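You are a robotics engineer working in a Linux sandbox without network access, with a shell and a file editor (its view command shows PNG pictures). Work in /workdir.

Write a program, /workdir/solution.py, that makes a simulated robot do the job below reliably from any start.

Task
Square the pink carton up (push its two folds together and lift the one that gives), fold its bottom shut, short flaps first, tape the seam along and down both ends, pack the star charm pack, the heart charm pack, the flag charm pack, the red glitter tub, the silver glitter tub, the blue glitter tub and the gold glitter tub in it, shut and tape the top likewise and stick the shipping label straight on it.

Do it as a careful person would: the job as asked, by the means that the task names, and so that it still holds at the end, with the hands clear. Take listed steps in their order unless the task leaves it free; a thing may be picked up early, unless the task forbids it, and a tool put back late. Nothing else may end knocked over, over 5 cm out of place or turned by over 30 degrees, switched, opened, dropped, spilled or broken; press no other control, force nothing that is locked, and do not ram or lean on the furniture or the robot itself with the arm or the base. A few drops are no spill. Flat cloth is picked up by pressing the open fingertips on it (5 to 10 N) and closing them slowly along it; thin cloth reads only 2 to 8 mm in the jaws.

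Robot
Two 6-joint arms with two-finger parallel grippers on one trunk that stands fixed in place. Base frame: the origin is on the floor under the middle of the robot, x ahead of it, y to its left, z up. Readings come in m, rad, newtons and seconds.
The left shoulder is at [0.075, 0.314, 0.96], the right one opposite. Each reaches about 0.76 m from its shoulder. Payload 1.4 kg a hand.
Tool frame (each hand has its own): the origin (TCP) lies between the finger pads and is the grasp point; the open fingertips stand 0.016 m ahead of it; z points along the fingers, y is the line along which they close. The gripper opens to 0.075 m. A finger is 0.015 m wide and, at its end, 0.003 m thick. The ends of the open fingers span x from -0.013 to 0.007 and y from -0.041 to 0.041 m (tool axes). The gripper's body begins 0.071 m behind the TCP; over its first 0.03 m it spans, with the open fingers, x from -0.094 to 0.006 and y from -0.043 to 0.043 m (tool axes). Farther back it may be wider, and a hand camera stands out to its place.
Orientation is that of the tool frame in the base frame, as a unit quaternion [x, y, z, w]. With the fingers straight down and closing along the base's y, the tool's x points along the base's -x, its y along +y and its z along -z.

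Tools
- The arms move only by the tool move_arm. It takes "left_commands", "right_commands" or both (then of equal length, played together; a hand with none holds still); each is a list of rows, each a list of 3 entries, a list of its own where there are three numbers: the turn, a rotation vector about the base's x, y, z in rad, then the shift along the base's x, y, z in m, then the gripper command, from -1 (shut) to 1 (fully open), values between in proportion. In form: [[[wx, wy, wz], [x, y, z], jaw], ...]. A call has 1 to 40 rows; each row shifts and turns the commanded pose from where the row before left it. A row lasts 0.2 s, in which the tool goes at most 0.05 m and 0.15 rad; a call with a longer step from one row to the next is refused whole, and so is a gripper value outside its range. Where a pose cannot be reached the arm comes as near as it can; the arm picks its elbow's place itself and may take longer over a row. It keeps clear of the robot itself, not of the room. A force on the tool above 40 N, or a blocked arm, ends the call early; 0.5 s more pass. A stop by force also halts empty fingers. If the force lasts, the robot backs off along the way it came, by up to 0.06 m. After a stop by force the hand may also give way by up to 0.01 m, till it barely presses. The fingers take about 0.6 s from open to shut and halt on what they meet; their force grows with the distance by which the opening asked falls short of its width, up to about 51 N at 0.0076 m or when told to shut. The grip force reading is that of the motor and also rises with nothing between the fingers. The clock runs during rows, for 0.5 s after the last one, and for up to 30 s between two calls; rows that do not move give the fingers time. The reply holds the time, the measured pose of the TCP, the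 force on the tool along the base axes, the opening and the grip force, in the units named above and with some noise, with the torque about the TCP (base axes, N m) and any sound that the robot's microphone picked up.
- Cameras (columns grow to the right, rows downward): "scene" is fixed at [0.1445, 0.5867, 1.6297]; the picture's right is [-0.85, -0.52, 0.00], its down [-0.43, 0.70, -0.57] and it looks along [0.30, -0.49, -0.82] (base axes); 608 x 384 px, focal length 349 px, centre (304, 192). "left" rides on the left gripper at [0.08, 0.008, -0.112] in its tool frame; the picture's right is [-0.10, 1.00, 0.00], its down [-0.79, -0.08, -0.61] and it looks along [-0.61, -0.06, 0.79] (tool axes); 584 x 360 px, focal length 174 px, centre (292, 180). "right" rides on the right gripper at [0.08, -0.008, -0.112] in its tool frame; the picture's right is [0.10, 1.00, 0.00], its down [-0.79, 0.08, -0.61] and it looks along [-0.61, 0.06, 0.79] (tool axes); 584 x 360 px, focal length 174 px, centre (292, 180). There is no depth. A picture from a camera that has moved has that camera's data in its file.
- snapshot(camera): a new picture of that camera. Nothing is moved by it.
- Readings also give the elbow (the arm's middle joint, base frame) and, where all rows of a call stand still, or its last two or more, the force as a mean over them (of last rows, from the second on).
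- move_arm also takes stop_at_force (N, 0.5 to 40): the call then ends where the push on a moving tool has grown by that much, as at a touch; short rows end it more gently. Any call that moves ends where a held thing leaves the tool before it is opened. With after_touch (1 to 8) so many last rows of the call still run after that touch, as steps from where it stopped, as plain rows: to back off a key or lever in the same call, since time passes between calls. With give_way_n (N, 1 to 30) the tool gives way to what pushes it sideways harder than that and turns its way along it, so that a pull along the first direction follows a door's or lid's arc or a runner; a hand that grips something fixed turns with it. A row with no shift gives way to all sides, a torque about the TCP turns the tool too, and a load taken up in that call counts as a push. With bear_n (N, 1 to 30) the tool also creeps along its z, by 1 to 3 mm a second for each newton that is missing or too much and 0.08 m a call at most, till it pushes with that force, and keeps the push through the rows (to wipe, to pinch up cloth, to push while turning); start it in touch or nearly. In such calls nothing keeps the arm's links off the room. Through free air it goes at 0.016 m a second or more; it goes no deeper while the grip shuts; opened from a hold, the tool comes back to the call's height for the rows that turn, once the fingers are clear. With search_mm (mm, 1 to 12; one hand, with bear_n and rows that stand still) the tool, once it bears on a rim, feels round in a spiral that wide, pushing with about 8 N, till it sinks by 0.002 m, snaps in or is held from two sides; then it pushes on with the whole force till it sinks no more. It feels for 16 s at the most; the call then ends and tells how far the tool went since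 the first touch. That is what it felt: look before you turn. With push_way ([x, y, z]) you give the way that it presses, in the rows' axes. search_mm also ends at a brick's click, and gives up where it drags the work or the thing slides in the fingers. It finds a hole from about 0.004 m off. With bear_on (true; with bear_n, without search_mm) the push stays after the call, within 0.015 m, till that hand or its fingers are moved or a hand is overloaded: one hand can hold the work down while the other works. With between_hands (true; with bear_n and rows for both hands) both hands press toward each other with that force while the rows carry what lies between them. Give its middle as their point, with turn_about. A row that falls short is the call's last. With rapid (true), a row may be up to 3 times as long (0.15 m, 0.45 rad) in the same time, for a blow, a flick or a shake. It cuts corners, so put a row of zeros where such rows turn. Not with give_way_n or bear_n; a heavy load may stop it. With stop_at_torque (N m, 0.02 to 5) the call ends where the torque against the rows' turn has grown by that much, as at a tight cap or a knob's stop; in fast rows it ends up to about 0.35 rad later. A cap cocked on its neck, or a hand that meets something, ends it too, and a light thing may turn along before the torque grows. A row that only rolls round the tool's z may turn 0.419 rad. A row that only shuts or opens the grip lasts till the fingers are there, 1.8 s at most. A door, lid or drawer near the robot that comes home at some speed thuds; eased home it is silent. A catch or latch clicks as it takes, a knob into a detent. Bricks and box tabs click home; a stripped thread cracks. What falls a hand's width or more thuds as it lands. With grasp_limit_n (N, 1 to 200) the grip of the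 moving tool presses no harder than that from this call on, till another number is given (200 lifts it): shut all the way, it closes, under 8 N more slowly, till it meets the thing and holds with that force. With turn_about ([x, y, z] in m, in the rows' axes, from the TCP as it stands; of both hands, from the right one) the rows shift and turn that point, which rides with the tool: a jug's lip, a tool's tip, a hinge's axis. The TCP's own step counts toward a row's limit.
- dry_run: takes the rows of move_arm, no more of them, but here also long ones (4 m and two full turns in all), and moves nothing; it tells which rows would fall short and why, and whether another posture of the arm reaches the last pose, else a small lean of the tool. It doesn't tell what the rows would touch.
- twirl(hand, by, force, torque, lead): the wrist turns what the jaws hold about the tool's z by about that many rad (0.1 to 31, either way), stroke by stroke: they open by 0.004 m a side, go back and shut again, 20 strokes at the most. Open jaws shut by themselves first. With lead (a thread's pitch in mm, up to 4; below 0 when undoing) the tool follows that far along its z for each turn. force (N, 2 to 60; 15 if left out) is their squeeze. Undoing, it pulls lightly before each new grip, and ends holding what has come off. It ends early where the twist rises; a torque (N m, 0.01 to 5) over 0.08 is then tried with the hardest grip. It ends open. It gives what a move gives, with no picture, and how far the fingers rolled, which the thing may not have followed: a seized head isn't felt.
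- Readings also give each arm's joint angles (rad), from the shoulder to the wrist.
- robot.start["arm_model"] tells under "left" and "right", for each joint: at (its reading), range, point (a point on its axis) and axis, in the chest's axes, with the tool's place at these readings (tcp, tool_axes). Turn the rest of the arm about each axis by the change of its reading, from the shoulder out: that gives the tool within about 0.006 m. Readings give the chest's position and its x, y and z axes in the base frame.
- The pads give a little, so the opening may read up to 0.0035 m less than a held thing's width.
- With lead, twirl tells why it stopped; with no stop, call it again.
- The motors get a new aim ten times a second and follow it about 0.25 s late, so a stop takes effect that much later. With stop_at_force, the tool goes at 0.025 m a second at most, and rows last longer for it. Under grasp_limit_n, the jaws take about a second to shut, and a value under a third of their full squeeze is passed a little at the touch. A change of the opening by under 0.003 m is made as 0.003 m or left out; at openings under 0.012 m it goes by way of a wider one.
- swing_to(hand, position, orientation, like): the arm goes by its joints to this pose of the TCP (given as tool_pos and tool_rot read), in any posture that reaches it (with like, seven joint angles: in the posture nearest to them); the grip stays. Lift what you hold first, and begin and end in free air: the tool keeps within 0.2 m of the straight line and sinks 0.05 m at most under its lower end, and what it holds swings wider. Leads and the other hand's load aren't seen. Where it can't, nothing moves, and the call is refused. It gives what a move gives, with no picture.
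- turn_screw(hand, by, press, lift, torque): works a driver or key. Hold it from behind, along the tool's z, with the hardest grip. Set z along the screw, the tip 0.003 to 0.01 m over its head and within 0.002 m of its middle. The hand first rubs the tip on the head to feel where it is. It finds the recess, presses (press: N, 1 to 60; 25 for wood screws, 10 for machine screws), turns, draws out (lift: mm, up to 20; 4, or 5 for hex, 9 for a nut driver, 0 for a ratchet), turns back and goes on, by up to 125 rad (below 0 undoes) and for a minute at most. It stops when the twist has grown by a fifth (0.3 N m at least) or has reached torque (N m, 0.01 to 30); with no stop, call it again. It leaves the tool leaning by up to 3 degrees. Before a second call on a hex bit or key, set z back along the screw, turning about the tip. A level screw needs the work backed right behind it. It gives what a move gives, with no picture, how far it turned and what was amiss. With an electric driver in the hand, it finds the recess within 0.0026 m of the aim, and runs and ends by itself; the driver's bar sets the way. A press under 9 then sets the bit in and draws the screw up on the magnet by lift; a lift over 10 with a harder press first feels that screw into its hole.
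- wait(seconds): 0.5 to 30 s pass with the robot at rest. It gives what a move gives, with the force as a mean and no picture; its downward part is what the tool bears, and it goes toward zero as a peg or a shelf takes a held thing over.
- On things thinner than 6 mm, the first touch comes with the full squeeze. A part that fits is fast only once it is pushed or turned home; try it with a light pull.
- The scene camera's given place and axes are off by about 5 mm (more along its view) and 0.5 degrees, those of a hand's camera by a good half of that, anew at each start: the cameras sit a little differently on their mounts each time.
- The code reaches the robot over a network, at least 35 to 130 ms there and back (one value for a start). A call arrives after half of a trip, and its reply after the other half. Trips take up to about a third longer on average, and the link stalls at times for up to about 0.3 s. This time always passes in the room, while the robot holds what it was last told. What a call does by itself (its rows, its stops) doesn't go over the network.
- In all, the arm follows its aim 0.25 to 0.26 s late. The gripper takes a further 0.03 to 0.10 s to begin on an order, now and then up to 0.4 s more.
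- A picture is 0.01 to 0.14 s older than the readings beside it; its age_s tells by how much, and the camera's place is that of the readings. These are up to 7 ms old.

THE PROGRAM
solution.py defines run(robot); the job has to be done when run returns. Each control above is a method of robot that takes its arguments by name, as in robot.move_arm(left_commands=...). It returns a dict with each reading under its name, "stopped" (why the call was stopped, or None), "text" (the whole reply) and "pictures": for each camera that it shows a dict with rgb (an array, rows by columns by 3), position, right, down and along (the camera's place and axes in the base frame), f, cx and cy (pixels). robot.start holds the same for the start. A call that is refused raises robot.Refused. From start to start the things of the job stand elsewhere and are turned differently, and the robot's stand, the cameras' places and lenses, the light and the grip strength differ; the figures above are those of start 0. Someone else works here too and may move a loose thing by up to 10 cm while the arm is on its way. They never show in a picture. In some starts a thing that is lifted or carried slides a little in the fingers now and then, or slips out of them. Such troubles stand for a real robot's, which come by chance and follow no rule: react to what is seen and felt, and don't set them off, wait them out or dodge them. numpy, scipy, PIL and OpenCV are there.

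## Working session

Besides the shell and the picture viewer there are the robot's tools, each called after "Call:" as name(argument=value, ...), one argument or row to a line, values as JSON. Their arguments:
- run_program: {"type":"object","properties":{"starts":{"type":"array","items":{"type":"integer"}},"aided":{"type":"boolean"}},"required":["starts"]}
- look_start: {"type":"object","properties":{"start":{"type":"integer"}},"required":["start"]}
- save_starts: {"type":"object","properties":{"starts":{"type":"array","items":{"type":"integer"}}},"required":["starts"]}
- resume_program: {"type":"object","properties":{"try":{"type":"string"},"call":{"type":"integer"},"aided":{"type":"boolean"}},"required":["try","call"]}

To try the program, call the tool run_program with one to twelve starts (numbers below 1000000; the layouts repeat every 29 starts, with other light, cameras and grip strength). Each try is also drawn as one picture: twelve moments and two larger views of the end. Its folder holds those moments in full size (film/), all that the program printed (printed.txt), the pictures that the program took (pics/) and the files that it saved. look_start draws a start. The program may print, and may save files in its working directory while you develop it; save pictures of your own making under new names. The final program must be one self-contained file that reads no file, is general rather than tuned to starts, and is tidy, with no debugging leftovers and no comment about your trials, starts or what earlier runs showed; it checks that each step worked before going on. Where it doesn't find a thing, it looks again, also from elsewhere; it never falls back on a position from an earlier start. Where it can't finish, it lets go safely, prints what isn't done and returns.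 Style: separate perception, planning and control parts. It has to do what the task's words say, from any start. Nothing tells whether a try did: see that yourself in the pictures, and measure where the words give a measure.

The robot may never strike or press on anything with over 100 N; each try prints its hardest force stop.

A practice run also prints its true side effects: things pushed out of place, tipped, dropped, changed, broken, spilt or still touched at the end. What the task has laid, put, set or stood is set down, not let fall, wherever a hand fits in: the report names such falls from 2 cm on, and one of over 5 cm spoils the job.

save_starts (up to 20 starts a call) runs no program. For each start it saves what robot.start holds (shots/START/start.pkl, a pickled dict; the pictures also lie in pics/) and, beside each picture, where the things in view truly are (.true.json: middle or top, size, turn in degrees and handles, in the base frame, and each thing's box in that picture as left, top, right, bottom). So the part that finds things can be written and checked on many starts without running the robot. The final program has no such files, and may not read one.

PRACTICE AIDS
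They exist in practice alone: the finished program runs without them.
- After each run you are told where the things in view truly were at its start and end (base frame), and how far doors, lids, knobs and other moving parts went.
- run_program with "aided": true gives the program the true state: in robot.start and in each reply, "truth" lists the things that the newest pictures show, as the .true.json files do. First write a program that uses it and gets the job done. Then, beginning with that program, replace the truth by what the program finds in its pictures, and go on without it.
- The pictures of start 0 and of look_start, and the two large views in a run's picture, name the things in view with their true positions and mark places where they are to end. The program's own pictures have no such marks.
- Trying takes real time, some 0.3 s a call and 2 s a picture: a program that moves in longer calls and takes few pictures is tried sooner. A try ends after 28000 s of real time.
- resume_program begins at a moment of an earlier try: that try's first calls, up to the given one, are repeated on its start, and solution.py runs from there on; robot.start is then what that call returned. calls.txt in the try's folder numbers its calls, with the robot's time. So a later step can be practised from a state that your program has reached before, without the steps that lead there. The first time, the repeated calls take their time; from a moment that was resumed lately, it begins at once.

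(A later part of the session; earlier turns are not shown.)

```bash
cd /workdir; cat prog/b_things.py; cat dry.py; cat dev.py; cat stub.py
```

```text
from a_geometry import *

# ---------------------------------------------------------------------------------------------------------------------
# Models of the robot's hands and of the things of the job
# ---------------------------------------------------------------------------------------------------------------------

TIP = vec(0.0, 0.0, 0.016)
TIP_CORNERS = block((-0.008, -0.003, 0.016), (0.007, 0.003, 0.016))[::2]
HAND_BALLS = np.array([*((x, y, -0.08, 0.027) for x in (-0.074, -0.016) for y in (-0.026, 0.026)), (-0.044, 0.0, -0.105, 0.045),
                       (-0.044, 0.0, -0.14, 0.043), (0.03, 0.0, -0.125, 0.022), (0.085, 0.0, -0.12, 0.028)])
FINGER_BALLS = np.array([(-0.002, -0.002, 0.009, 0.008), (-0.008, -0.005, -0.008, 0.014), (-0.02, -0.004, -0.03, 0.023),
                         (-0.047, 0.001, -0.052, 0.02), (-0.006, 0.006, -0.048, 0.017)])


def balls(hand, q, opening, load=()):
    """Spheres (x, y, z, radius) that wrap a forearm, its hand and what it carries."""
    _, elbow, pitch, centre, T = ARMS[hand].links(q)
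    fingers = [(FINGER_BALLS + [0, opening / 2, 0, 0]) * [1, side, 1, 1] for side in (1, -1)]
    local = np.vstack([HAND_BALLS, *fingers, np.reshape(load, (-1, 4))])
    arm = [[*(elbow + s * (pitch - elbow)), 0.045] for s in np.linspace(0, 1, 5)] + [[*centre, 0.045]]
    return np.vstack([np.column_stack([apply(T, local[:, :3]), local[:, 3]]), arm])


def finger_parts(opening):
    """The two fingers as a camera sees them, each in two convex pieces, in the tool's frame."""
    def section(depth, thickness):
        return block((-0.008 - 0.93 * depth, 0.0006, 0.016 - depth), (0.004, thickness, 0.016 - depth))[::2]

    tip, middle, root = section(0, 0.003), section(0.025, 0.0077), section(0.062, 0.023)
    return [(np.vstack(ends) + Y * opening / 2) * [1, side, 1] for side in (1, -1) for ends in ((tip, middle), (middle, root))]


def hand_parts(opening):
    roots = [block((-0.07, opening / 2, -0.072), (0.0, opening / 2 + 0.024, -0.046)) * [1, side, 1] for side in (1, -1)]
    body = [block((-0.094, -0.05, -0.095), (-0.004, 0.05, -0.062)), block((-0.075, -0.03, -0.15), (-0.01, 0.03, -0.09))]
    return finger_parts(opening) + roots + body


class Solid:
    """A box-shaped obstacle between two corners given in a frame."""

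    def __init__(self, T, low, high):
        self.pose, self.back, self.low, self.high = T, inv(T), np.array(low, float), np.array(high, float)

    def corners(self):
        return apply(self.pose, block(self.low, self.high))

    def distance(self, points):
        p = apply(self.back, points)
        beyond = np.maximum(self.low - p, p - self.high)
        return np.linalg.norm(np.maximum(beyond, 0), axis=-1) + np.minimum(beyond.max(-1), 0)


LONG, SHORT, WALL, FLAP, BOARD, SLOT = 0.22, 0.15, 0.102, 0.076, 0.0037, 0.003
SIDES = ("left", "right", "near", "far")


@dataclass(frozen=True)
class Carton:
    """The carton. Its frame lies in the rim of the end being worked on, x along the long walls, z out of that end.

    Standing, that end is up and `place` is under its middle; lying, it faces the robot at a yaw of -90 and `place`
    is the middle of the lower wall. `lean` is how far the short walls are from square, nearly 90 when it is flat.
    """

    place: tuple
    yaw: float
    lean: float = 0.0
    standing: bool = True
    floored: bool = False
    flaps: tuple = (0.0, 0.0, 0.0, 0.0)

    def folded(self, **angles):
        return replace(self, flaps=tuple(angles.get(side, angle) for side, angle in zip(SIDES, self.flaps)))

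    def angle(self, side):
        return self.flaps[SIDES.index(side)]

    def loose(self):
        """The flaps that are in sight and free to spring."""
        if not self.standing or min(self.flaps) > 80:
            return ()
        return HANDS if min(self.angle("near"), self.angle("far")) > 80 else SIDES

    def across(self):
        return vec(sin(self.lean), cos(self.lean), 0)

    def depth(self):
        return WALL + (BOARD / 2 if self.floored else FLAP)

    def frame(self):
        if self.standing:
            return upright(self.place, self.yaw, TABLE + self.depth())
        lower = upright(self.place, self.yaw, TABLE + BOARD) @ frame(R=rot(X, 90))
        return lower @ frame(self.across() * SHORT / 2 + Z * WALL / 2)

    def hinge(self, side):
        """The frame of a wall's upper hinge in the carton's own: y out of the wall, z along the open flap."""
        sign = 1 if side in ("left", "far") else -1
        if side in ("left", "right"):
            return frame(sign * (self.across() * SHORT / 2 + BOARD / 2 * Y), axes(Z, y=sign * Y))
        normal = sign * np.cross(self.across(), Z)
        return frame(sign * LONG / 2 * X + BOARD / 2 * normal - 0.004 * Z, axes(Z, y=normal))

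    def flap(self, side, angle=None):
        """The frame of a flap folded inward by an angle: y out of its outer face, z from its hinge to its edge."""
        return self.frame() @ self.hinge(side) @ frame(R=rot(X, self.angle(side) if angle is None else angle))

    def parts(self):
        """The corners of the walls, of the flaps at the working end and of those at the other, four of each."""
        walls, upper, lower, whole = [], [], [], self.frame()
        for side, angle in zip(SIDES, self.flaps):
            hinge = whole @ self.hinge(side)
            half, height = (LONG / 2, WALL) if side in ("left", "right") else (SHORT / 2, WALL - 0.008)
            flap = block((SLOT - half, -BOARD / 2, 0), (half - SLOT, BOARD / 2, FLAP))
            walls.append(apply(hinge, block((-half, -BOARD / 2, -height), (half, BOARD / 2, 0))))
            upper.append(apply(hinge @ frame(R=rot(X, angle)), flap))
            lower.append(apply(hinge @ frame(-height * Z, rot(X, 90 if self.floored else 180)), flap))
        return walls + upper + lower

    def upper_face(self):
        """The faces that are up while the carton lies flat."""
        return [part[[2, 3, 6, 7]] for part in self.parts()[::2]]

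    def solid(self):
        """A box round the carton; a little wider where it stands open, as a hand may catch under a flap."""
        points = apply(inv(self.frame()), np.vstack(self.parts()))
        margin = vec(0.012, 0.012, 0) * (min(self.flaps) < -20)
        return Solid(self.frame(), points.min(0) - margin, points.max(0) + margin)


def disc(u, v):
    return np.hypot(u, v)


def square(u, v):
    return np.maximum(abs(u), abs(v))


def oblong(u, v):
    return np.maximum(abs(u) - 0.015, abs(v))


@dataclass(frozen=True)
class Kind:
    """A thing that is known by its top: its height, half its width, and rings (from, to, colour) round its middle."""

    name: str
    height: float
    half: float
    shape: object
    zones: tuple
    symmetry: float = 0.0


def pack(name, ground, emblem):
    zones = (-1, 0.008, emblem), (0.018, 0.0235, ground), (0.0235, 0.0265, "edge"), (0.027, 0.032, "not " + ground)
    return Kind(name + " charm pack", 0.026, 0.025, square, zones, 90.0)


def tub(name, lid):
    zones = (0.0165, 0.02, "rim"), (0.023, 0.028, "not rim")
    if lid == "grey":
        zones += (0.0, 0.02, lid), (0.0165, 0.02, "pale"), (0.019, 0.022, "edge"), (0.023, 0.028, "not pale")
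    else:
        zones += (0.009, 0.015, lid), (0.0165, 0.02, "grey"), (0.021, 0.026, "not " + lid)
    return Kind(name + " glitter tub", 0.036, 0.02, disc, zones)


GOODS = (pack("star", "teal", "pale"), pack("heart", "cream", "red"), pack("flag", "charcoal", "red"),
         tub("red", "red"), tub("silver", "grey"), tub("blue", "blue"), tub("gold", "yellow"))
LABEL = Kind("shipping label", 0.075, 0.045, oblong,
             ((-1, 0.022, "pale"), (0.025, 0.029, "white"), (0.0285, 0.0315, "edge"), (0.032, 0.038, "not pale")), 180.0)


@dataclass(frozen=True)
class Thing:
    """A thing on the table. Of one that has fallen over it is not known which of its sides the fingers will meet."""

    kind: Kind
    place: np.ndarray
    yaw: float = 0.0
    fallen: bool = False

    def widths(self):
        return (0.05, 0.04, 0.036, 0.026) if self.fallen else (2 * self.kind.half,)

    def yaws(self):
        """The ways from which it is taken by two opposite sides."""
        return wrap(self.yaw + np.arange(0, 360, 90 if self.fallen else self.kind.symmetry or 15))

    def solid(self):
        half = self.kind.half
        return Solid(upright(self.place, self.yaw), (-half, -half, 0), (half, half, 2 * half if self.fallen else self.kind.height))


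def feeder(label):
    """The box that holds the label out toward the robot, and the label's free end."""
    T = upright(label.place, wrap(label.yaw, 180))
    return [Solid(T, (-0.022, -0.053, 0), (0.1, 0.053, LABEL.height)), Solid(T, (-0.046, -0.031, 0.068), (0, 0.031, 0.08))]


class Gun:
    """The tape gun in its own frame: x from the handle toward the roller, z along the roll's axis, up as it should lie.

    `ATTITUDES` gives its pitch for each roll about the handle at which it may come to rest after a fall. `TIPPING` gives
    the roll and pitch in which it is let go to get it nearer to lying right, and the roll at which it then rests.
    """

    WEIGHT, WIDTH, THICKNESS = 3.6, 0.023, 0.032
    HUB, ROLLER, BALANCE, GRIP = vec(0.038, 0.011, 0), vec(0.1435, -0.0525, 0), vec(0.03, 0, 0), vec(-0.055, -0.017, -0.006)
    BALLS = np.array([(0.036, 0.0115, 0, 0.058), (0.135, -0.045, 0, 0.034), (0.09, -0.02, 0, 0.04),
                      *[(x, -0.017, 0, 0.02) for x in (-0.05, -0.08, -0.11, -0.14)]])
    ROLL, CORE = drum(HUB, 0.054, -0.027, 0.023), drum(HUB, 0.0365, 0.0225, 0.0228)
    HANDLE = np.vstack([block((-0.152, -0.017 - y, -z), (-0.024, -0.017 + y, z)) for y, z in ((0.011, 0.01), (0.005, 0.016))])
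    PLATE = np.array([(x, y, -0.029) for x, y in ((-0.035, -0.035), (-0.035, 0.022), (0.07, 0.022), (0.149, -0.049), (0.142, -0.061))])
    HULL = np.vstack([ROLL, HANDLE, PLATE, drum(ROLLER, 0.01, -0.027, 0.025)])
    ATTITUDES = {0: 0.0, 180: 4.0, -90: 21.5, 90: 6.7}
    TIPPING = {180: (-95, 6.0, -90), -90: (-40, 0.0, 0), 90: (40, 3.0, 0)}

    @classmethod
    def lying(cls, roll, pitch=None):
        """Its pose where it touches a level top, in a frame on that top."""
        R = rot(Y, -(cls.ATTITUDES[roll] if pitch is None else pitch)) @ rot(X, roll)
        return frame(-(cls.HULL @ R[2]).min() * Z, R)

    @classmethod
    def attitude(cls, G):
        return max(cls.ATTITUDES, key=lambda roll: G[2, 1] * sin(roll) + G[2, 2] * cos(roll))

    @classmethod
    def parts(cls, G):
        core = cls.CORE - 0.049 * Z * (G[2, 2] < -0.5)
        return {"orange": [apply(G, cls.ROLL)], "blue": [apply(G, core), apply(G, cls.HANDLE)]}

    @classmethod
    def spheres(cls, G):
        return np.column_stack([apply(G, cls.BALLS[:, :3]), cls.BALLS[:, 3]])

    @staticmethod
    def solids(G):
        """Its roll, its nose and its handle."""
        return [Solid(G, (-0.016, -0.04, -0.029), (0.088, 0.063, 0.029)), Solid(G, (0.08, -0.063, -0.029), (0.154, 0, 0.029)),
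                Solid(G, (-0.153, -0.029, -0.029), (0.0, -0.005, 0.017))]
"""kinematic dry run with oracle eyes: python3 dry.py [-f FIRST_STEP] [-l LAST] START.."""
import sys,os,pickle,time,traceback
sys.path.insert(0,'/workdir/prog')
from z_job import *
import z_job,h_eyes
np.set_printoptions(precision=3,suppress=True,linewidth=220)
W=pickle.load(open('/workdir/worlds.pkl','rb'))
MODS=[m for m in list(sys.modules.values()) if '/prog/' in (getattr(m,'__file__',None) or '')]
def soft(ok,why):
    if not ok and ('reach' in why or 'room' in why or 'in the way' in why or 'got at' in why or 'brought' in why): raise Trouble(why)
for m in MODS:
    m.expect=soft; m.search_carton=lambda v,g,*a:g; m.flap_angle=lambda v,c,s,e:c.angle(s); m.gun_near=lambda v,g:g; m.tape_cover=lambda v,c:(1,1); m.fit_carton=lambda v,g,*a:(g,Fit(0,0,1,99))
FAULT=float(os.environ.get('FAULT',0))
class Fake:
    class Refused(Exception): pass
    def __init__(s,n):
        s.start=pickle.load(open(f'/workdir/shots/{n%29}/start.pkl','rb')); s.now={k:v for k,v in s.start.items() if k!='pictures'}
        s.T={h:read_pose(s.now,h) for h in HANDS}; s.worst={}; s.job=None; s.moving=[]
    def note(s,key,v,more=''):
        if v<s.worst.get(key,(9,))[0]:
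            f=[f for f in traceback.extract_stack() if ('/prog/' in f.filename or f.name=='survey') and f.name not in('move','play','track','travel','go','anchor')][-1]; s.worst[key]=(v,f'{f.name}:{f.lineno}{more and chr(47)+more}')
    def put(s):
        B={}
        for h in HANDS:
            q,r=Arm(h).solve(s.T[h]); s.note('room '+h[0],r)
            s.now[h+'_tool_pos']=s.T[h][:3,3].tolist(); s.now[h+'_tool_rot']=Rotation.from_matrix(s.T[h][:3,:3]).as_quat().tolist()
            H=s.job.rig.hands[h]; B[h]=spheres_at(h,H.bias.true(s.T[h],-H.effort(H.aim,NO_PUSH)/Arm.STIFFNESS),s.now[h+'_width'],H.load)
            sc=s.job.eyes.scene
            if sc:
                s.note('clutter',clearance(B[h],sc.clutter+STAND),f'{h[0]}{np.argmin([clearance(b[None],sc.clutter+STAND) for b in B[h]])}' if clearance(B[h],sc.clutter+STAND)<0.01 else '')
                others=sc.solids('table','carton')[len(STAND)+len(sc.clutter):]
                if others: s.note('things',clearance(B[h][[0,1,2,3,4,5,6,7,-1]],others))
            if sc and any(f.name=='travel' for f in traceback.extract_stack()) and h in s.moving:
                P=[]
                for part in sc.carton.parts()[:8]:
                    F=frame(part[0],np.column_stack([unit(part[k]-part[0]) for k in (4,2,1)])); p=apply(inv(F),part); P.append(Solid(F,p.min(0),p.max(0)))
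                s.note('carton',clearance(B[h],P),f'{h[0]}{np.argmin([clearance(b[None],P) for b in B[h]])}' if clearance(B[h],P)<0.01 else '')
        big=lambda b:b[b[:,3]>0.015]
        s.note('arms',clearance(big(B['left']),STAND[:0]+[Solid(frame(),(9,9,9),(10,10,10))],big(B['right'])))
    def move_arm(s,**k):
        n=max(map(len,k.values())); s.moving=[key[:-9] for key in k]
        for i in range(n):
            for key,rows in k.items():
                h=key[:-9]; w,d,j=rows[i]; assert len(rows)==n and np.linalg.norm(d)<=0.05 and np.linalg.norm(w)<=0.15,(w,d)
                s.T[h]=frame(s.T[h][:3,3]+d,matrix(w)@s.T[h][:3,:3]); s.now[h+'_width']=(j+1)*0.0375 if not(len(s.job.rig.hands[h].load) and FAULT) else max(0.023,(j+1)*0.0375+0.004)
            s.put()
        s.now['time']+=0.2*n+0.6; s.now['stopped']=None; s.now['heard']='rip'
        if FAULT and s.job.eyes.scene and np.random.rand()<FAULT:
            s.now['stopped']='force'; print('   fault at',[f.name for f in traceback.extract_stack() if '/prog/' in f.filename][1:5])
        return dict(s.now)
    def swing_to(s,hand,position,orientation): s.T[hand]=frame(position,Rotation.from_quat(orientation).as_matrix()); s.put(); return dict(s.now)
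    def wait(s,seconds): s.now['time']+=seconds; return dict(s.now)
def world(n):
    w=world0(n); K={k.name:k for k in GOODS}; w.goods={K[k.name]:replace(t,kind=K[k.name]) for k,t in w.goods.items()}; return w
def world0(n):
    w=W[n]
    if isinstance(w,Scene):
        w=copy.deepcopy(w); w.home=w.gun; return w
    c,G,goods,front,side,S,label=w; return Scene(c,{g.kind:g for g in goods},G,G,label,front,side,S+feeder(label))
def oracle(job,n):
    e=job.eyes
    def survey():
        job.rig.travel(REST,UNSURVEYED,OPEN); o4=np.radians(float(os.environ.get('OFF4',0))); job.rig.set_biases({h:e.optics.bias(h,np.r_[Optics.OFFSETS+[0,0,0,o4,0,0],np.zeros(9)]) for h in HANDS}); e.scene=world(n); return e.scene
    z_job.Seam.feel=lambda *a:0; z_job.Seam.miss=lambda *a:0*Z
    e.survey=survey; e.follow_goods=lambda:False; e.view=lambda *c:None; job.gunner.gauge=lambda:None; e.thing=lambda h,t:t; e.goods=lambda k:None; e.label_on=lambda c:None; e.label_on_feeder=lambda:False; h_eyes.find_thing=lambda v,k,*a,**kw:(e.scene.label,1)
    if hasattr(sys.modules['__main__'],'more'): more(job)
exec(open('/workdir/dry_more.py').read()) if os.path.exists('/workdir/dry_more.py') else None
if __name__=='__main__':
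  a=sys.argv[1:]; first=last=None; every='-v' in a; a=[x for x in a if x!='-v']
  CK=None
  if '-c' in a: k=a.index('-c'); CK=a[k+1]; del a[k:k+2]
  if '-l' in a: k=a.index('-l'); last=a[k+1]; del a[k:k+2]
  if '-f' in a: k=a.index('-f'); first=a[k+1]; del a[k:k+2]
  for n in (map(int,a) if a else W):
    for h in HANDS: ARMS[h].base=Arm(h).base
    r=Fake(n); job=r.job=Job(r); oracle(job,n); t0=time.time(); out=[]; on=not first
    done=[]
    if CK:
        c=pickle.load(open(CK,'rb')); job.rig.hands=c['hands']; job.eyes.scene=c['scene']; done=c['done']
        for h in HANDS: job.rig.hands[h].arm=ARMS[h]
        job.rig.set_biases({h:job.rig.hands[h].bias for h in HANDS})
        for name,d in c['own'].items(): (job if name=='job' else getattr(job,name)).__dict__.update(d)
        for h in HANDS: r.T[h]=job.rig.hands[h].sent
        for h in HANDS: r.now[h+'_tool_pos']=r.T[h][:3,3].tolist(); r.now[h+'_tool_rot']=Rotation.from_matrix(r.T[h][:3,:3]).as_quat().tolist()
    for words,step in job.steps():
        if words in done: continue
        r.worst={}; on=on or first in words
        try: job.persist(words,step) if FAULT else step()
        except Trouble as e: out.append(f'   TROUBLE {words}: {e} {[f"{f.name}:{f.lineno}" for f in traceback.extract_tb(e.__traceback__)][1:4]}'); break
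        lim={'room l':0.1,'room r':0.1,'clutter':0.004,'things':0.0,'arms':0.012,'carton':0.008}
        bad=[f'{k} {v:.3f}@{w}' for k,(v,w) in r.worst.items() if v<lim[k] or every]
        if bad and on: out.append(f'   {words}: '+', '.join(bad))
        if last and last in words: break
    print(n,''.join(k.name[0] for k in job.eyes.scene.packed),f"t={r.now['time']:.0f} cpu={time.time()-t0:.0f}",*out,sep='\n' if out else ' ')
"""development harness: logging, checkpoints, resume"""
import sys,os,glob,pickle,time,traceback,json
sys.path.insert(0,'/workdir/prog')
from z_job import *
import z_job,h_eyes,d_finders
np.set_printoptions(precision=3,suppress=True,linewidth=220)
I=lambda v,k=1:'('+','.join(str(int(round(x*k))) for x in v)+')'
def startno(): return int(os.getcwd().split('start')[-1].split('_')[0])
class Proxy:
    def __init__(s,robot): s.r=robot; s.start=robot.start; s.Refused=robot.Refused; s.n=0; s.truth={}; s.fresh={}; s.note(robot.start); s.after=None
    def note(s,reply):
        for t in reply.get('truth') or []: s.truth[t['name']]=t; s.fresh[t['name']]=t
    def __getattr__(s,name):
        def call(**k):
            s.n+=1; reply=getattr(s.r,name)(**k)
            if name=='snapshot': s.note(reply)
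            else:
                s.fresh={}
                ex={k:v for k,v in reply.items() if v and ('reach' in k or not k.startswith(('left','right','chest','time','text','truth','pictures','stops so far')))}
                if ex: print('      !',str(ex)[:170])
            return reply
        return call
def told(T):
    o=[]
    for k,t in T.items():
        if k=='pink carton': o.append(f"C{I(t['centre'],1e3)} y{t['yaw']:.0f} t{t['tilt']}")
        elif k=='shipping label' and not(t['tilt']==0 and t['centre'][2]==0.815): o.append(f"L{I(t['centre'],1e3)} y{t['yaw']:.0f} t{t['tilt']}")
        elif 'carton' in k and abs(t.get('now',0))>2.5: o.append(''.join(w[0] for w in k.split()[2:])+f"={t['now']:.0f}")
    return ' '.join(sorted(o))
def carton_error(c,T):
    f=T.get('pink carton')
    if not f: return ''
    ws=[w.mean(0) for w in c.parts()[:2]]; e=min((w-f['centre'] for w in ws),key=np.linalg.norm)
    return f"err{I(e,1e3)} {wrap(c.yaw-f['yaw'],180):.1f}"
def show(c): return f"{I(c.place,1e3)} y{c.yaw:.0f} l{c.lean:.0f} f{I(c.flaps)}"
class Dev:
    def __init__(s,robot,verbose=(),peek=(),limit=1e9):
        s.limit=limit
        s.robot=Proxy(robot); s.verbose,s.peek=verbose,peek; s.step=''; s.done=[]; s.k=0; s.saved=[]
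        state=None
        if robot.start['time']>0.5:
            for f in sorted(glob.glob(f'/workdir/runs/*_start{startno()}*/ck_*.pkl')):
                t=float(f.split('_')[-1][:-4])
                if abs(t-robot.start['time'])<0.4:
                    c=pickle.load(open(f,'rb'))
                    if all(gap(c['read'][h],read_pose(robot.start,h))[0]<0.002 for h in HANDS): state=c
            if not state: raise SystemExit('no checkpoint')
            s.robot.start=dict(robot.start,pictures=state['pictures']); s.robot.n=state['n']; s.done=state['done']; s.robot.truth=state['truth']
        s.pictures={h:{k:v for k,v in p.items() if k!='rgb'} for h,p in s.robot.start['pictures'].items()}
        s.job=job=Job(s.robot)
        if state:
            job.rig.hands=state['hands']
            for h in HANDS: ARMS[h].base=job.rig.hands[h].arm.base; job.rig.hands[h].arm=ARMS[h]
            pass; job.eyes.optics=state['optics']; job.eyes.scene=state['scene']
            for name,d in state['own'].items(): (job if name=='job' else getattr(job,name)).__dict__.update(d)
        s.hook()
    def log(s,tag):
        rig=s.job.rig; t=f"[{rig.now['time']:.0f}] {tag}"
        for h in s.moved:
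            t+=f" {h[0]}{I(rig.pose(h)[:3,3],1e3)} e{I(rig.lag(h),1e3)} F{I(rig.now[h+'_contact_force'])} w{rig.opening(h)*1e3:.0f}"
        g=s.robot.fresh.get('blue tape gun'); H=s.job.gunner.held
        if g and H is not None:
            G=rig.pose('right')@inv(H); t+=f" G{I(G[:3,3]-g['centre'],1e3)} R{I(apply(inv(s.job.eyes.scene.carton.frame())@G,Gun.ROLLER),1e3)}"
            import gt; Gt=gt.true_gun(g,G)[0]; t+=f" dG{I(gt.delta(G,Gt)[1])} Rt{I(apply(inv(s.job.eyes.scene.carton.frame())@Gt,Gun.ROLLER),1e3)}"
        print(t,'|',told(s.robot.fresh),flush=True)
    def hook(s):
        rig,eyes=s.job.rig,s.job.eyes; move,view=rig.move,eyes.view
        def init(e,why):
            Exception.__init__(e,why); print(f'\n## TROUBLE call {s.robot.n} t={rig.now["time"]:.0f} {s.step}:',why[:120],[f'{f.name}:{f.lineno}' for f in traceback.extract_stack() if '/prog/' in f.filename][1:6],flush=True)
        Trouble.__init__=init
        def match(names): return any(n in s.step for n in names)
        def moved(legs,**k):
            fr=sys._getframe(1); name=fr.f_code.co_name
            if name=='track': fr=fr.f_back
            while fr.f_code.co_name in ('<lambda>','go_on','press','glide','roll'): fr=fr.f_back
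            tag=f'{fr.f_code.co_name}:{fr.f_lineno}'; s.moved=list(legs)
            try: move(legs,**k)
            finally:
                if name!='travel' and match(s.peek):
                    for c in ('scene','left','right')[:3 if 'label on' in s.step else 1]: s.robot.snapshot(camera=c)
                if name!='travel' and match(s.verbose): s.log(tag)
        rig.move=moved
        def viewed(camera,*a):
            v=view(camera,*a); s.k+=1
            if s.step!='find the things' or os.path.exists('/workdir/KEEP_SURVEY'):
                w=copy.copy(v); w.rgb=np.uint8(v.rgb.clip(0,255)); w.clear=np.uint8(v.clear); w.truth=dict(s.robot.fresh); w.step=s.step; w.index=s.k; v.index=s.k
                pickle.dump(w,open(f'v{s.k:03d}.pkl','wb'))
            return v
        eyes.view=viewed
        ids=lambda V:[getattr(v,'index',0) for v in V]
        def fc(views,guess,*a):
            c,fit=d_finders.fit_carton(views,guess,*a); pickle.dump((guess,a,c),open(f'fit{ids(views)[0]:03d}.pkl','wb'))
            print(f"   carton {ids(views)} {show(c)} a{fit.agreement:.2f} n{fit.count} {carton_error(c,s.robot.fresh)} | {told(s.robot.fresh)}"); return c,fit
        def ft(views,kind,*a,**k):
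            th,sc=d_finders.find_thing(views,kind,*a,**k); t=s.robot.fresh.get(kind.name)
            print(f"   {kind.name} {ids(views)[:3]} {I(th.place,1e3)} s{sc:.2f}",t and f"err{I(th.place-t['centre'][:2],1e3)} {wrap(th.yaw-t['yaw'],90) if kind.symmetry else 0:.0f} z{t['centre'][2]} t{t.get('tilt')}"); return th,sc
        def fl(views,rolls):
            G=d_finders.find_gun(views,rolls); t=s.robot.truth.get('blue tape gun')
            print(f"   lost gun {ids(views)}",G is not None and f"{I(G[:3,3],1e3)} y{bearing(G[:,0]):.0f} roll {Gun.attitude(G)}",t and f"true {t['centre']} y{t['yaw']} t{t['tilt']}"); return G
        def fg(view,guess):
            G=d_finders.gun_near(view,guess); t=s.robot.fresh.get('blue tape gun')
            print(f"   gun {ids(view)}",G is not None and f"{I(G[:3,3],1e3)} y{bearing(G[:,0]):.0f} d{I((inv(guess)@G)[:3,3],1e3)}",t and G is not None and f"err{I(G[:3,3]-t['centre'],1e3)} {wrap(bearing(G[:,0])-t['yaw']):.1f}"); return G
        def fh(view,guess):
            import gt
            G=d_finders.gun_in_hand(view,guess); t=s.robot.fresh.get('blue tape gun')
            print(f"   in hand {ids([view])}",G is not None and f"d{I((inv(guess)@G)[:3,3],1e3)}{I(np.degrees(rotvec((inv(guess)@G)[:3,:3])))}",t and G is not None and f"roller err{I(G[:3,:3].T@(apply(G,Gun.ROLLER)-apply(gt.true_gun(t,G)[0],Gun.ROLLER)),1e3)}"); return G
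        def fa(views,c,side,e):
            a=d_finders.flap_angle(views,c,side,e); print(f'     {side}={a:.0f}',end=''); return a
        def tc(views,c):
            r=d_finders.tape_cover(views,c); print('   tape cover',ids(views),np.round(r,2)); return r[:2]
        sys.modules['l_tape'].tape_cover=tc
        for m in list(sys.modules.values()):
            if getattr(m,'__file__',None) and '/prog/' in m.__file__ and os.path.basename(m.__file__)>='h':
                m.fit_carton,m.find_thing,m.gun_near,m.gun_in_hand,m.flap_angle,m.find_gun=fc,ft,fg,fh,fa,fl
    def checkpoint(s):
        job=s.job; job.rig.now=s.robot.wait(seconds=0.5); t=job.rig.now['time']
        plain=lambda o:{k:v for k,v in o.__dict__.items() if not isinstance(v,(Rig,Eyes,Worker)) and not callable(v) and k!='troubles'}
        own={k:plain(v) for k,v in job.__dict__.items() if isinstance(v,Worker)}; own['job']=plain(job)
        pickle.dump(dict(n=s.robot.n,done=s.done,hands=job.rig.hands,optics=job.eyes.optics,scene=job.eyes.scene,own=own,pictures=s.pictures,truth=s.robot.truth,
                         read={h:read_pose(job.rig.now,h) for h in HANDS}),open(f'ck_{len(s.done):02d}_{t:.2f}.pkl','wb'))
        print(f'\n== {len(s.done)} {s.step}: t={t:.1f} call {s.robot.n}',flush=True)
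    def run(s,last=None,steps=None):
        try:
            for words,step in steps or s.job.steps():
                if words in s.done: continue
                s.step=words
                if s.job.rig.now['time']>s.limit: print('## OUT OF TIME'); break
                s.job.persist(words,step)
                s.done.append(words); s.checkpoint()
                if last and last in words: break
        except Trouble as e: print('TROUBLE',s.step,':',e,'@',[f'{f.name}:{f.lineno}' for f in traceback.extract_tb(e.__traceback__)][1:5]); s.robot.snapshot(camera='scene'); print(told(s.robot.fresh))
        except Exception: traceback.print_exc(file=sys.stdout)
        if not last and not steps:
            s.step='withdraw'
            try: s.job.withdraw(len(s.done)<len(s.job.steps()))
            except Exception: traceback.print_exc(file=sys.stdout)
        print(' '*2600+'.')
import sys; sys.path.insert(0,'/workdir')
from dev import *
def run(robot): Dev(robot,verbose=('',),peek=('tape','long flap','lay the carton','label','square'),limit=1450).run()
```

```bash
cd /workdir; cat runs/065_start58/printed.txt; ls runs/065_start58/pics | head -80 | tr '\n' ' '; cat dry_more.py; sed -n 330,480p prog/f_poses.py
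```

```text
Trying again to make room: the goods stay in the way.
Trying again to make room: the goods stay in the way.
Trying again to make room: the goods stay in the way.
Giving up: the goods stay in the way. Not done: make room; square the carton up; stand it bottom up; fold the bottom's short flaps; start the bottom's first long flap; fold the bottom's long flaps; tape the bottom; lay the carton on its side; stand it upright; open its top wide; pack 1 of the goods; pack 2 of the goods; pack 3 of the goods; pack 4 of the goods; pack 5 of the goods; pack 6 of the goods; pack 7 of the goods; fold the top's short flaps; start the top's first long flap; fold the top's long flaps; tape the top; stick the label on; smooth the label down; put the gun back.
000_left.json 000_left.png 000_right.json 000_right.png 000_scene.json 000_scene.png 004_scene.json 004_scene.png 007_left.json 007_left.png 009_left.json 009_left.png 012_left.json 012_left.png 014_left.json 014_left.png 017_left.json 017_left.png 019_left.json 019_left.png 022_left.json 022_left.png 024_left.json 024_left.png 027_left.json 027_left.png 029_left.json 029_left.png 033_right.json 033_right.png 036_right.json 036_right.png 038_right.json 038_right.png 041_right.json 041_right.png 044_right.json 044_right.png 046_right.json 046_right.png 049_right.json 049_right.png 051_right.json 051_right.png 054_right.json 054_right.png 058_right.json 058_right.png 072_right.json 072_right.png 076_left.json 076_left.png 090_left.json 090_left.png 093_left.json 093_left.png 107_left.json 107_left.png 110_left.json 110_left.png 124_left.json 124_left.png 127_scene.json 127_scene.png 128_left.json 128_left.png 129_right.json 129_right.png 131_scene.json 131_scene.png 132_left.json 132_left.png 133_right.json 133_right.png 136_scene.json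 136_scene.png 137_left.json 137_left.png 138_right.json 138_right.png if os.environ.get('TRACE'):
    _shift=Porter.shift
    def shift(self,kind,wanted,keep_out,fits=lambda t:1.0,nested=False):
        a=self.scene.goods[kind].place.copy(); r=_shift(self,kind,wanted,keep_out,fits,nested); t=self.scene.goods[kind]
        print('    shift',kind.name,a,'->',t.place,'want',wanted,'fits %.2f'%fits(t)); return r
    Porter.shift=shift
    _rel=best_release
    def rel(hand,thing,grasp,places,solids,fits):
        r=_rel(hand,thing,grasp,places,solids,fits)
        if r[0] is None:
            held=inv(upright(thing.place,thing.yaw))@grasp
            print('     none',thing.kind.name,hand,len(places),'yaw',bearing(grasp[:,2]),'pitch',np.degrees(np.arccos(-grasp[2,2])),[round(comfort(hand,thing,upright(p,thing.yaw)@held,solids),1) for p in places[::8]])
        return r
    import i_carry; i_carry.best_release=rel
    `grip` is the tool in the gun's frame, `rest` the pose in which the gun is to end, or None if there is no room for that.
    """

    OPENING = 0.068

    def __init__(self, scene):
        roll = Gun.attitude(scene.gun)
        *turn, self.after = Gun.TIPPING[roll]
        tipped, resting = Gun.lying(*turn), Gun.lying(self.after)
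        pivot = Gun.HULL[apply(tipped, Gun.HULL)[:, 2].argmin()]
        self.lean = inv(resting) @ shifted(tipped, (apply(resting, pivot) - apply(tipped, pivot)) * [1, 1, 0])
        self.solids, self.rest = scene.solids("table", "gun"), None
        near = scene.solids("table", "gun") + Gun.solids(scene.gun)[:2] + [Solid(scene.gun, (-0.035, -0.035, -0.029), (0, 0.022, -0.026))]
        options = []
        for (along, worth), way in itertools.product(((-0.06, 1), (-0.075, 0.85), (-0.09, 0.7)), WAYS + ((180, -45), (0, -20))):
            T = scene.gun @ self.over(roll, along, way)
            value = merit("right", [T, hover(T)], near, self.OPENING)
            options.append((min(value, value * worth), along, way))
        for value, *self.hold in sorted(options, reverse=True)[:8]:
            if self.rest is None and value > BRUSHING:
                self.grip, self.freed = self.over(roll, *self.hold), self.over(self.after, *self.hold)
                self.rest = gun_place(scene, [], self.comfort, ALL_ROUND, self.after)

    @staticmethod
    def over(roll, along, way):
        return frame((along, Gun.GRIP[1], 0), rot(X, -roll)) @ frame(0.002 * Z, pointing(*way))

    def release(self, rest):
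        """The hand as it lets go, as it has rolled back round the handle, and clear above that."""
        return [rest @ self.lean @ self.grip, shifted(rest @ self.freed, 0.015 * Z), hover(rest @ self.freed)]

    def comfort(self, rest):
        poses = self.release(rest)
        value = merit("right", poses + [shifted(poses[0], 0.04 * Z), blend(*poses[:2], 0.5)], self.solids + [TABLE_TOP], self.OPENING)
        return value if value < 0.1 else min(value, clearance(Gun.spheres(rest @ self.lean), self.solids) / 0.02)


# ---------------------------------------------------------------------------------------------------------------------
# Planning: the hands on the carton
# ---------------------------------------------------------------------------------------------------------------------


def fingertip(p, R, at=(0.0, 0.0)):
    """The pose that brings a point of the fingertips' end to p."""
    return frame(p, R) @ frame(-TIP - vec(*at, 0))


def touching(p, normal, R):
    """The pose in which the shut fingertips touch a surface at p."""
    return fingertip(p - min((TIP_CORNERS - TIP) @ R.T @ normal) * normal, R)


class Folds:
    """Poses at the two folds of the lying carton, by y and z across it; the right fingers cradle theirs as it rises."""

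    LEFT, RIGHT, CRADLE, ARM = LONG / 2 + 0.002, -LONG / 2 - SHORT - 0.002, 0.05, SHORT + 0.002

    def __init__(self, carton):
        self.frame = upright(carton.place, carton.yaw + 90)
        self.across, self.hinge = self.frame[:3, 1], vec(-LONG / 2, 0.003)
        self.x, self.pitch, self.ease = np.interp(carton.place[0], [0.35, 0.5], [0.03, -0.02]), 20.0, 0.0
        while self.pitch < 40 and room("left", shifted(self.left(), HOVER)) < 0.25:
            self.pitch += 2
        while self.ease < 1.2 and room("right", shifted(self.right(), HOVER), self.lifting(60)[0]) < 0.12:
            self.ease += 0.1

    def left(self):
        """The left fingertip on the table beside its fold."""
        return self.frame @ fingertip((self.x, self.LEFT + 0.01, 0), pointing(15, self.pitch, -38), (0.007, -0.003))

    def right(self, y=RIGHT - 0.012, z=0.005, angle=0.0):
        """The corner of the right hand's lower finger at a point: to begin with, as high as the notch in the fold."""
        risen = ramp(angle, 25, 75)
        R = pointing((12 - 8 * self.ease) * (1 - risen), 25 + 2 * self.ease - 10 * risen * (1 - self.ease), self.roll(angle))
        return self.frame @ fingertip((self.x, y, z), R, (-0.008, -self.CRADLE / 2))

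    def roll(self, angle):
        return np.interp(angle, [20, 60, 90, 145], vec(35, 45, 45, 20) - self.ease * vec(9, 7, 0, 0))

    def room(self):
        """What the two hands take up beside the folds."""
        return swept("left", [self.left(), shifted(self.left(), 0.02 * self.across)], 0) + \
            swept("right", [self.right(), shifted(self.right(), -0.02 * self.across)], self.CRADLE)

    def feel(self, T):
        """Takes the place of the hinge from the pose in which the right finger touches its fold."""
        fold = apply(inv(self.frame) @ T, TIP + [-0.008, -self.CRADLE / 2, 0])[1:]
        self.hinge = fold + self.ARM * vec(cos(2), -sin(2))

    def lifting(self, angle, out=0.0):
        """The right hand's pose and push when its wall stands at an angle to the table."""
        fold = self.hinge + self.ARM * vec(-cos(angle), sin(angle))
        risen, roll = ramp(angle, 25, 75), self.roll(angle)
        depth = risen * self.CRADLE / 2 / np.tan(np.radians(max(angle, 90) / 2)) - out
        p = fold + depth * vec(sin(roll), -cos(roll)) - ramp(angle, 60, 90) * self.CRADLE / 2 * vec(cos(roll), sin(roll))
        way = unit(vec(0, *(self.hinge + [LONG, 0] - fold)) if angle <= 100 else vec(0, 0.3, -1))
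        return self.right(*p, angle), self.frame[:3, :3] @ way * np.interp(angle, [12, 30, 60, 100, 110], [20, 10, 4, 4, 6])


FLAP_GRIP = frame((-0.055, 0, 0), axes(X, y=-Z))


def upper_flap_grip(carton):
    """Poses in which the right hand takes the near flap of the lying carton's upper wall and bends it up."""
    edge = apply(carton.flap("left"), (0, 0, FLAP))
    R = rot(Z, carton.yaw + 90) @ rot(Y, 50) @ FLAP_GRIP[:3, :3]
    around = frame(edge + 0.018 * R[:, 2] - 0.02 * R[:, 1], R)
    return backed(around, 0.06), around, frame(edge + 0.02 * R[:, 2] + rot(Z, carton.yaw + 90) @ vec(0.012, 0, 0.05), R)


def standing_grip(carton, flare, inward, rise):
    """The hand on that same flap, now the standing carton's right one."""
    hinge = carton.frame() @ frame((0, inward - SHORT / 2 - BOARD / 2, 0.003 + rise))
    return hinge @ frame(R=rot(Z, -90) @ rot(Y, 90 + flare)) @ FLAP_GRIP


def partway(carton, goal, s):
    return replace(carton, place=carton.place + s * (goal.place - carton.place), yaw=carton.yaw + s * (goal.yaw - carton.yaw))


def apart(carton, other):
    return np.linalg.norm(carton.place - other.place) > 0.01 or abs(carton.yaw - other.yaw) > 3


def squaring_place(scene):
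    """The flat carton, slid as little as gives the hands room at its folds and at its near flap."""
    usual = replace(scene.carton, place=vec(max(0.43, scene.front + 0.15), -0.2), yaw=-90.0)
    for share, margin in ((0, 0.0), (0.5, 0.015), (0.75, 0.015)):
        carton = partway(scene.carton, usual, share)
        left = spheres_at("left", Folds(carton).left(), 0)
        right = np.vstack([spheres_at("right", T, 0.075) for T in upper_flap_grip(replace(carton, lean=6.0))])
        if min(clearance(left, STAND + scene.clutter), clearance(right, STAND) - 0.02) > margin:
            return carton
    return usual


def sliding(carton, hand, height=0.0):
    """A hand's shut fingertips on the flat carton, toward its own side."""
    def pose(pitch, height):
        point = apply(upright(carton.place, carton.yaw + 90), (-0.015, 0.145 * SIDE[hand] - SHORT / 2, 2 * BOARD + height))
        return touching(point, Z, pointing(-40 * SIDE[hand], pitch))

    return pose(least_pitch(hand, lambda pitch: pose(pitch, 0.06), 20 if hand == "left" else 5), height)


def hinge_axes(carton, side):
    """A wall's outward normal, and the direction along it that leads away from the robot."""
    F = carton.flap(side, 0)
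    return F[:3, 1], F[:3, 0] * np.sign(F[0, 0])
```

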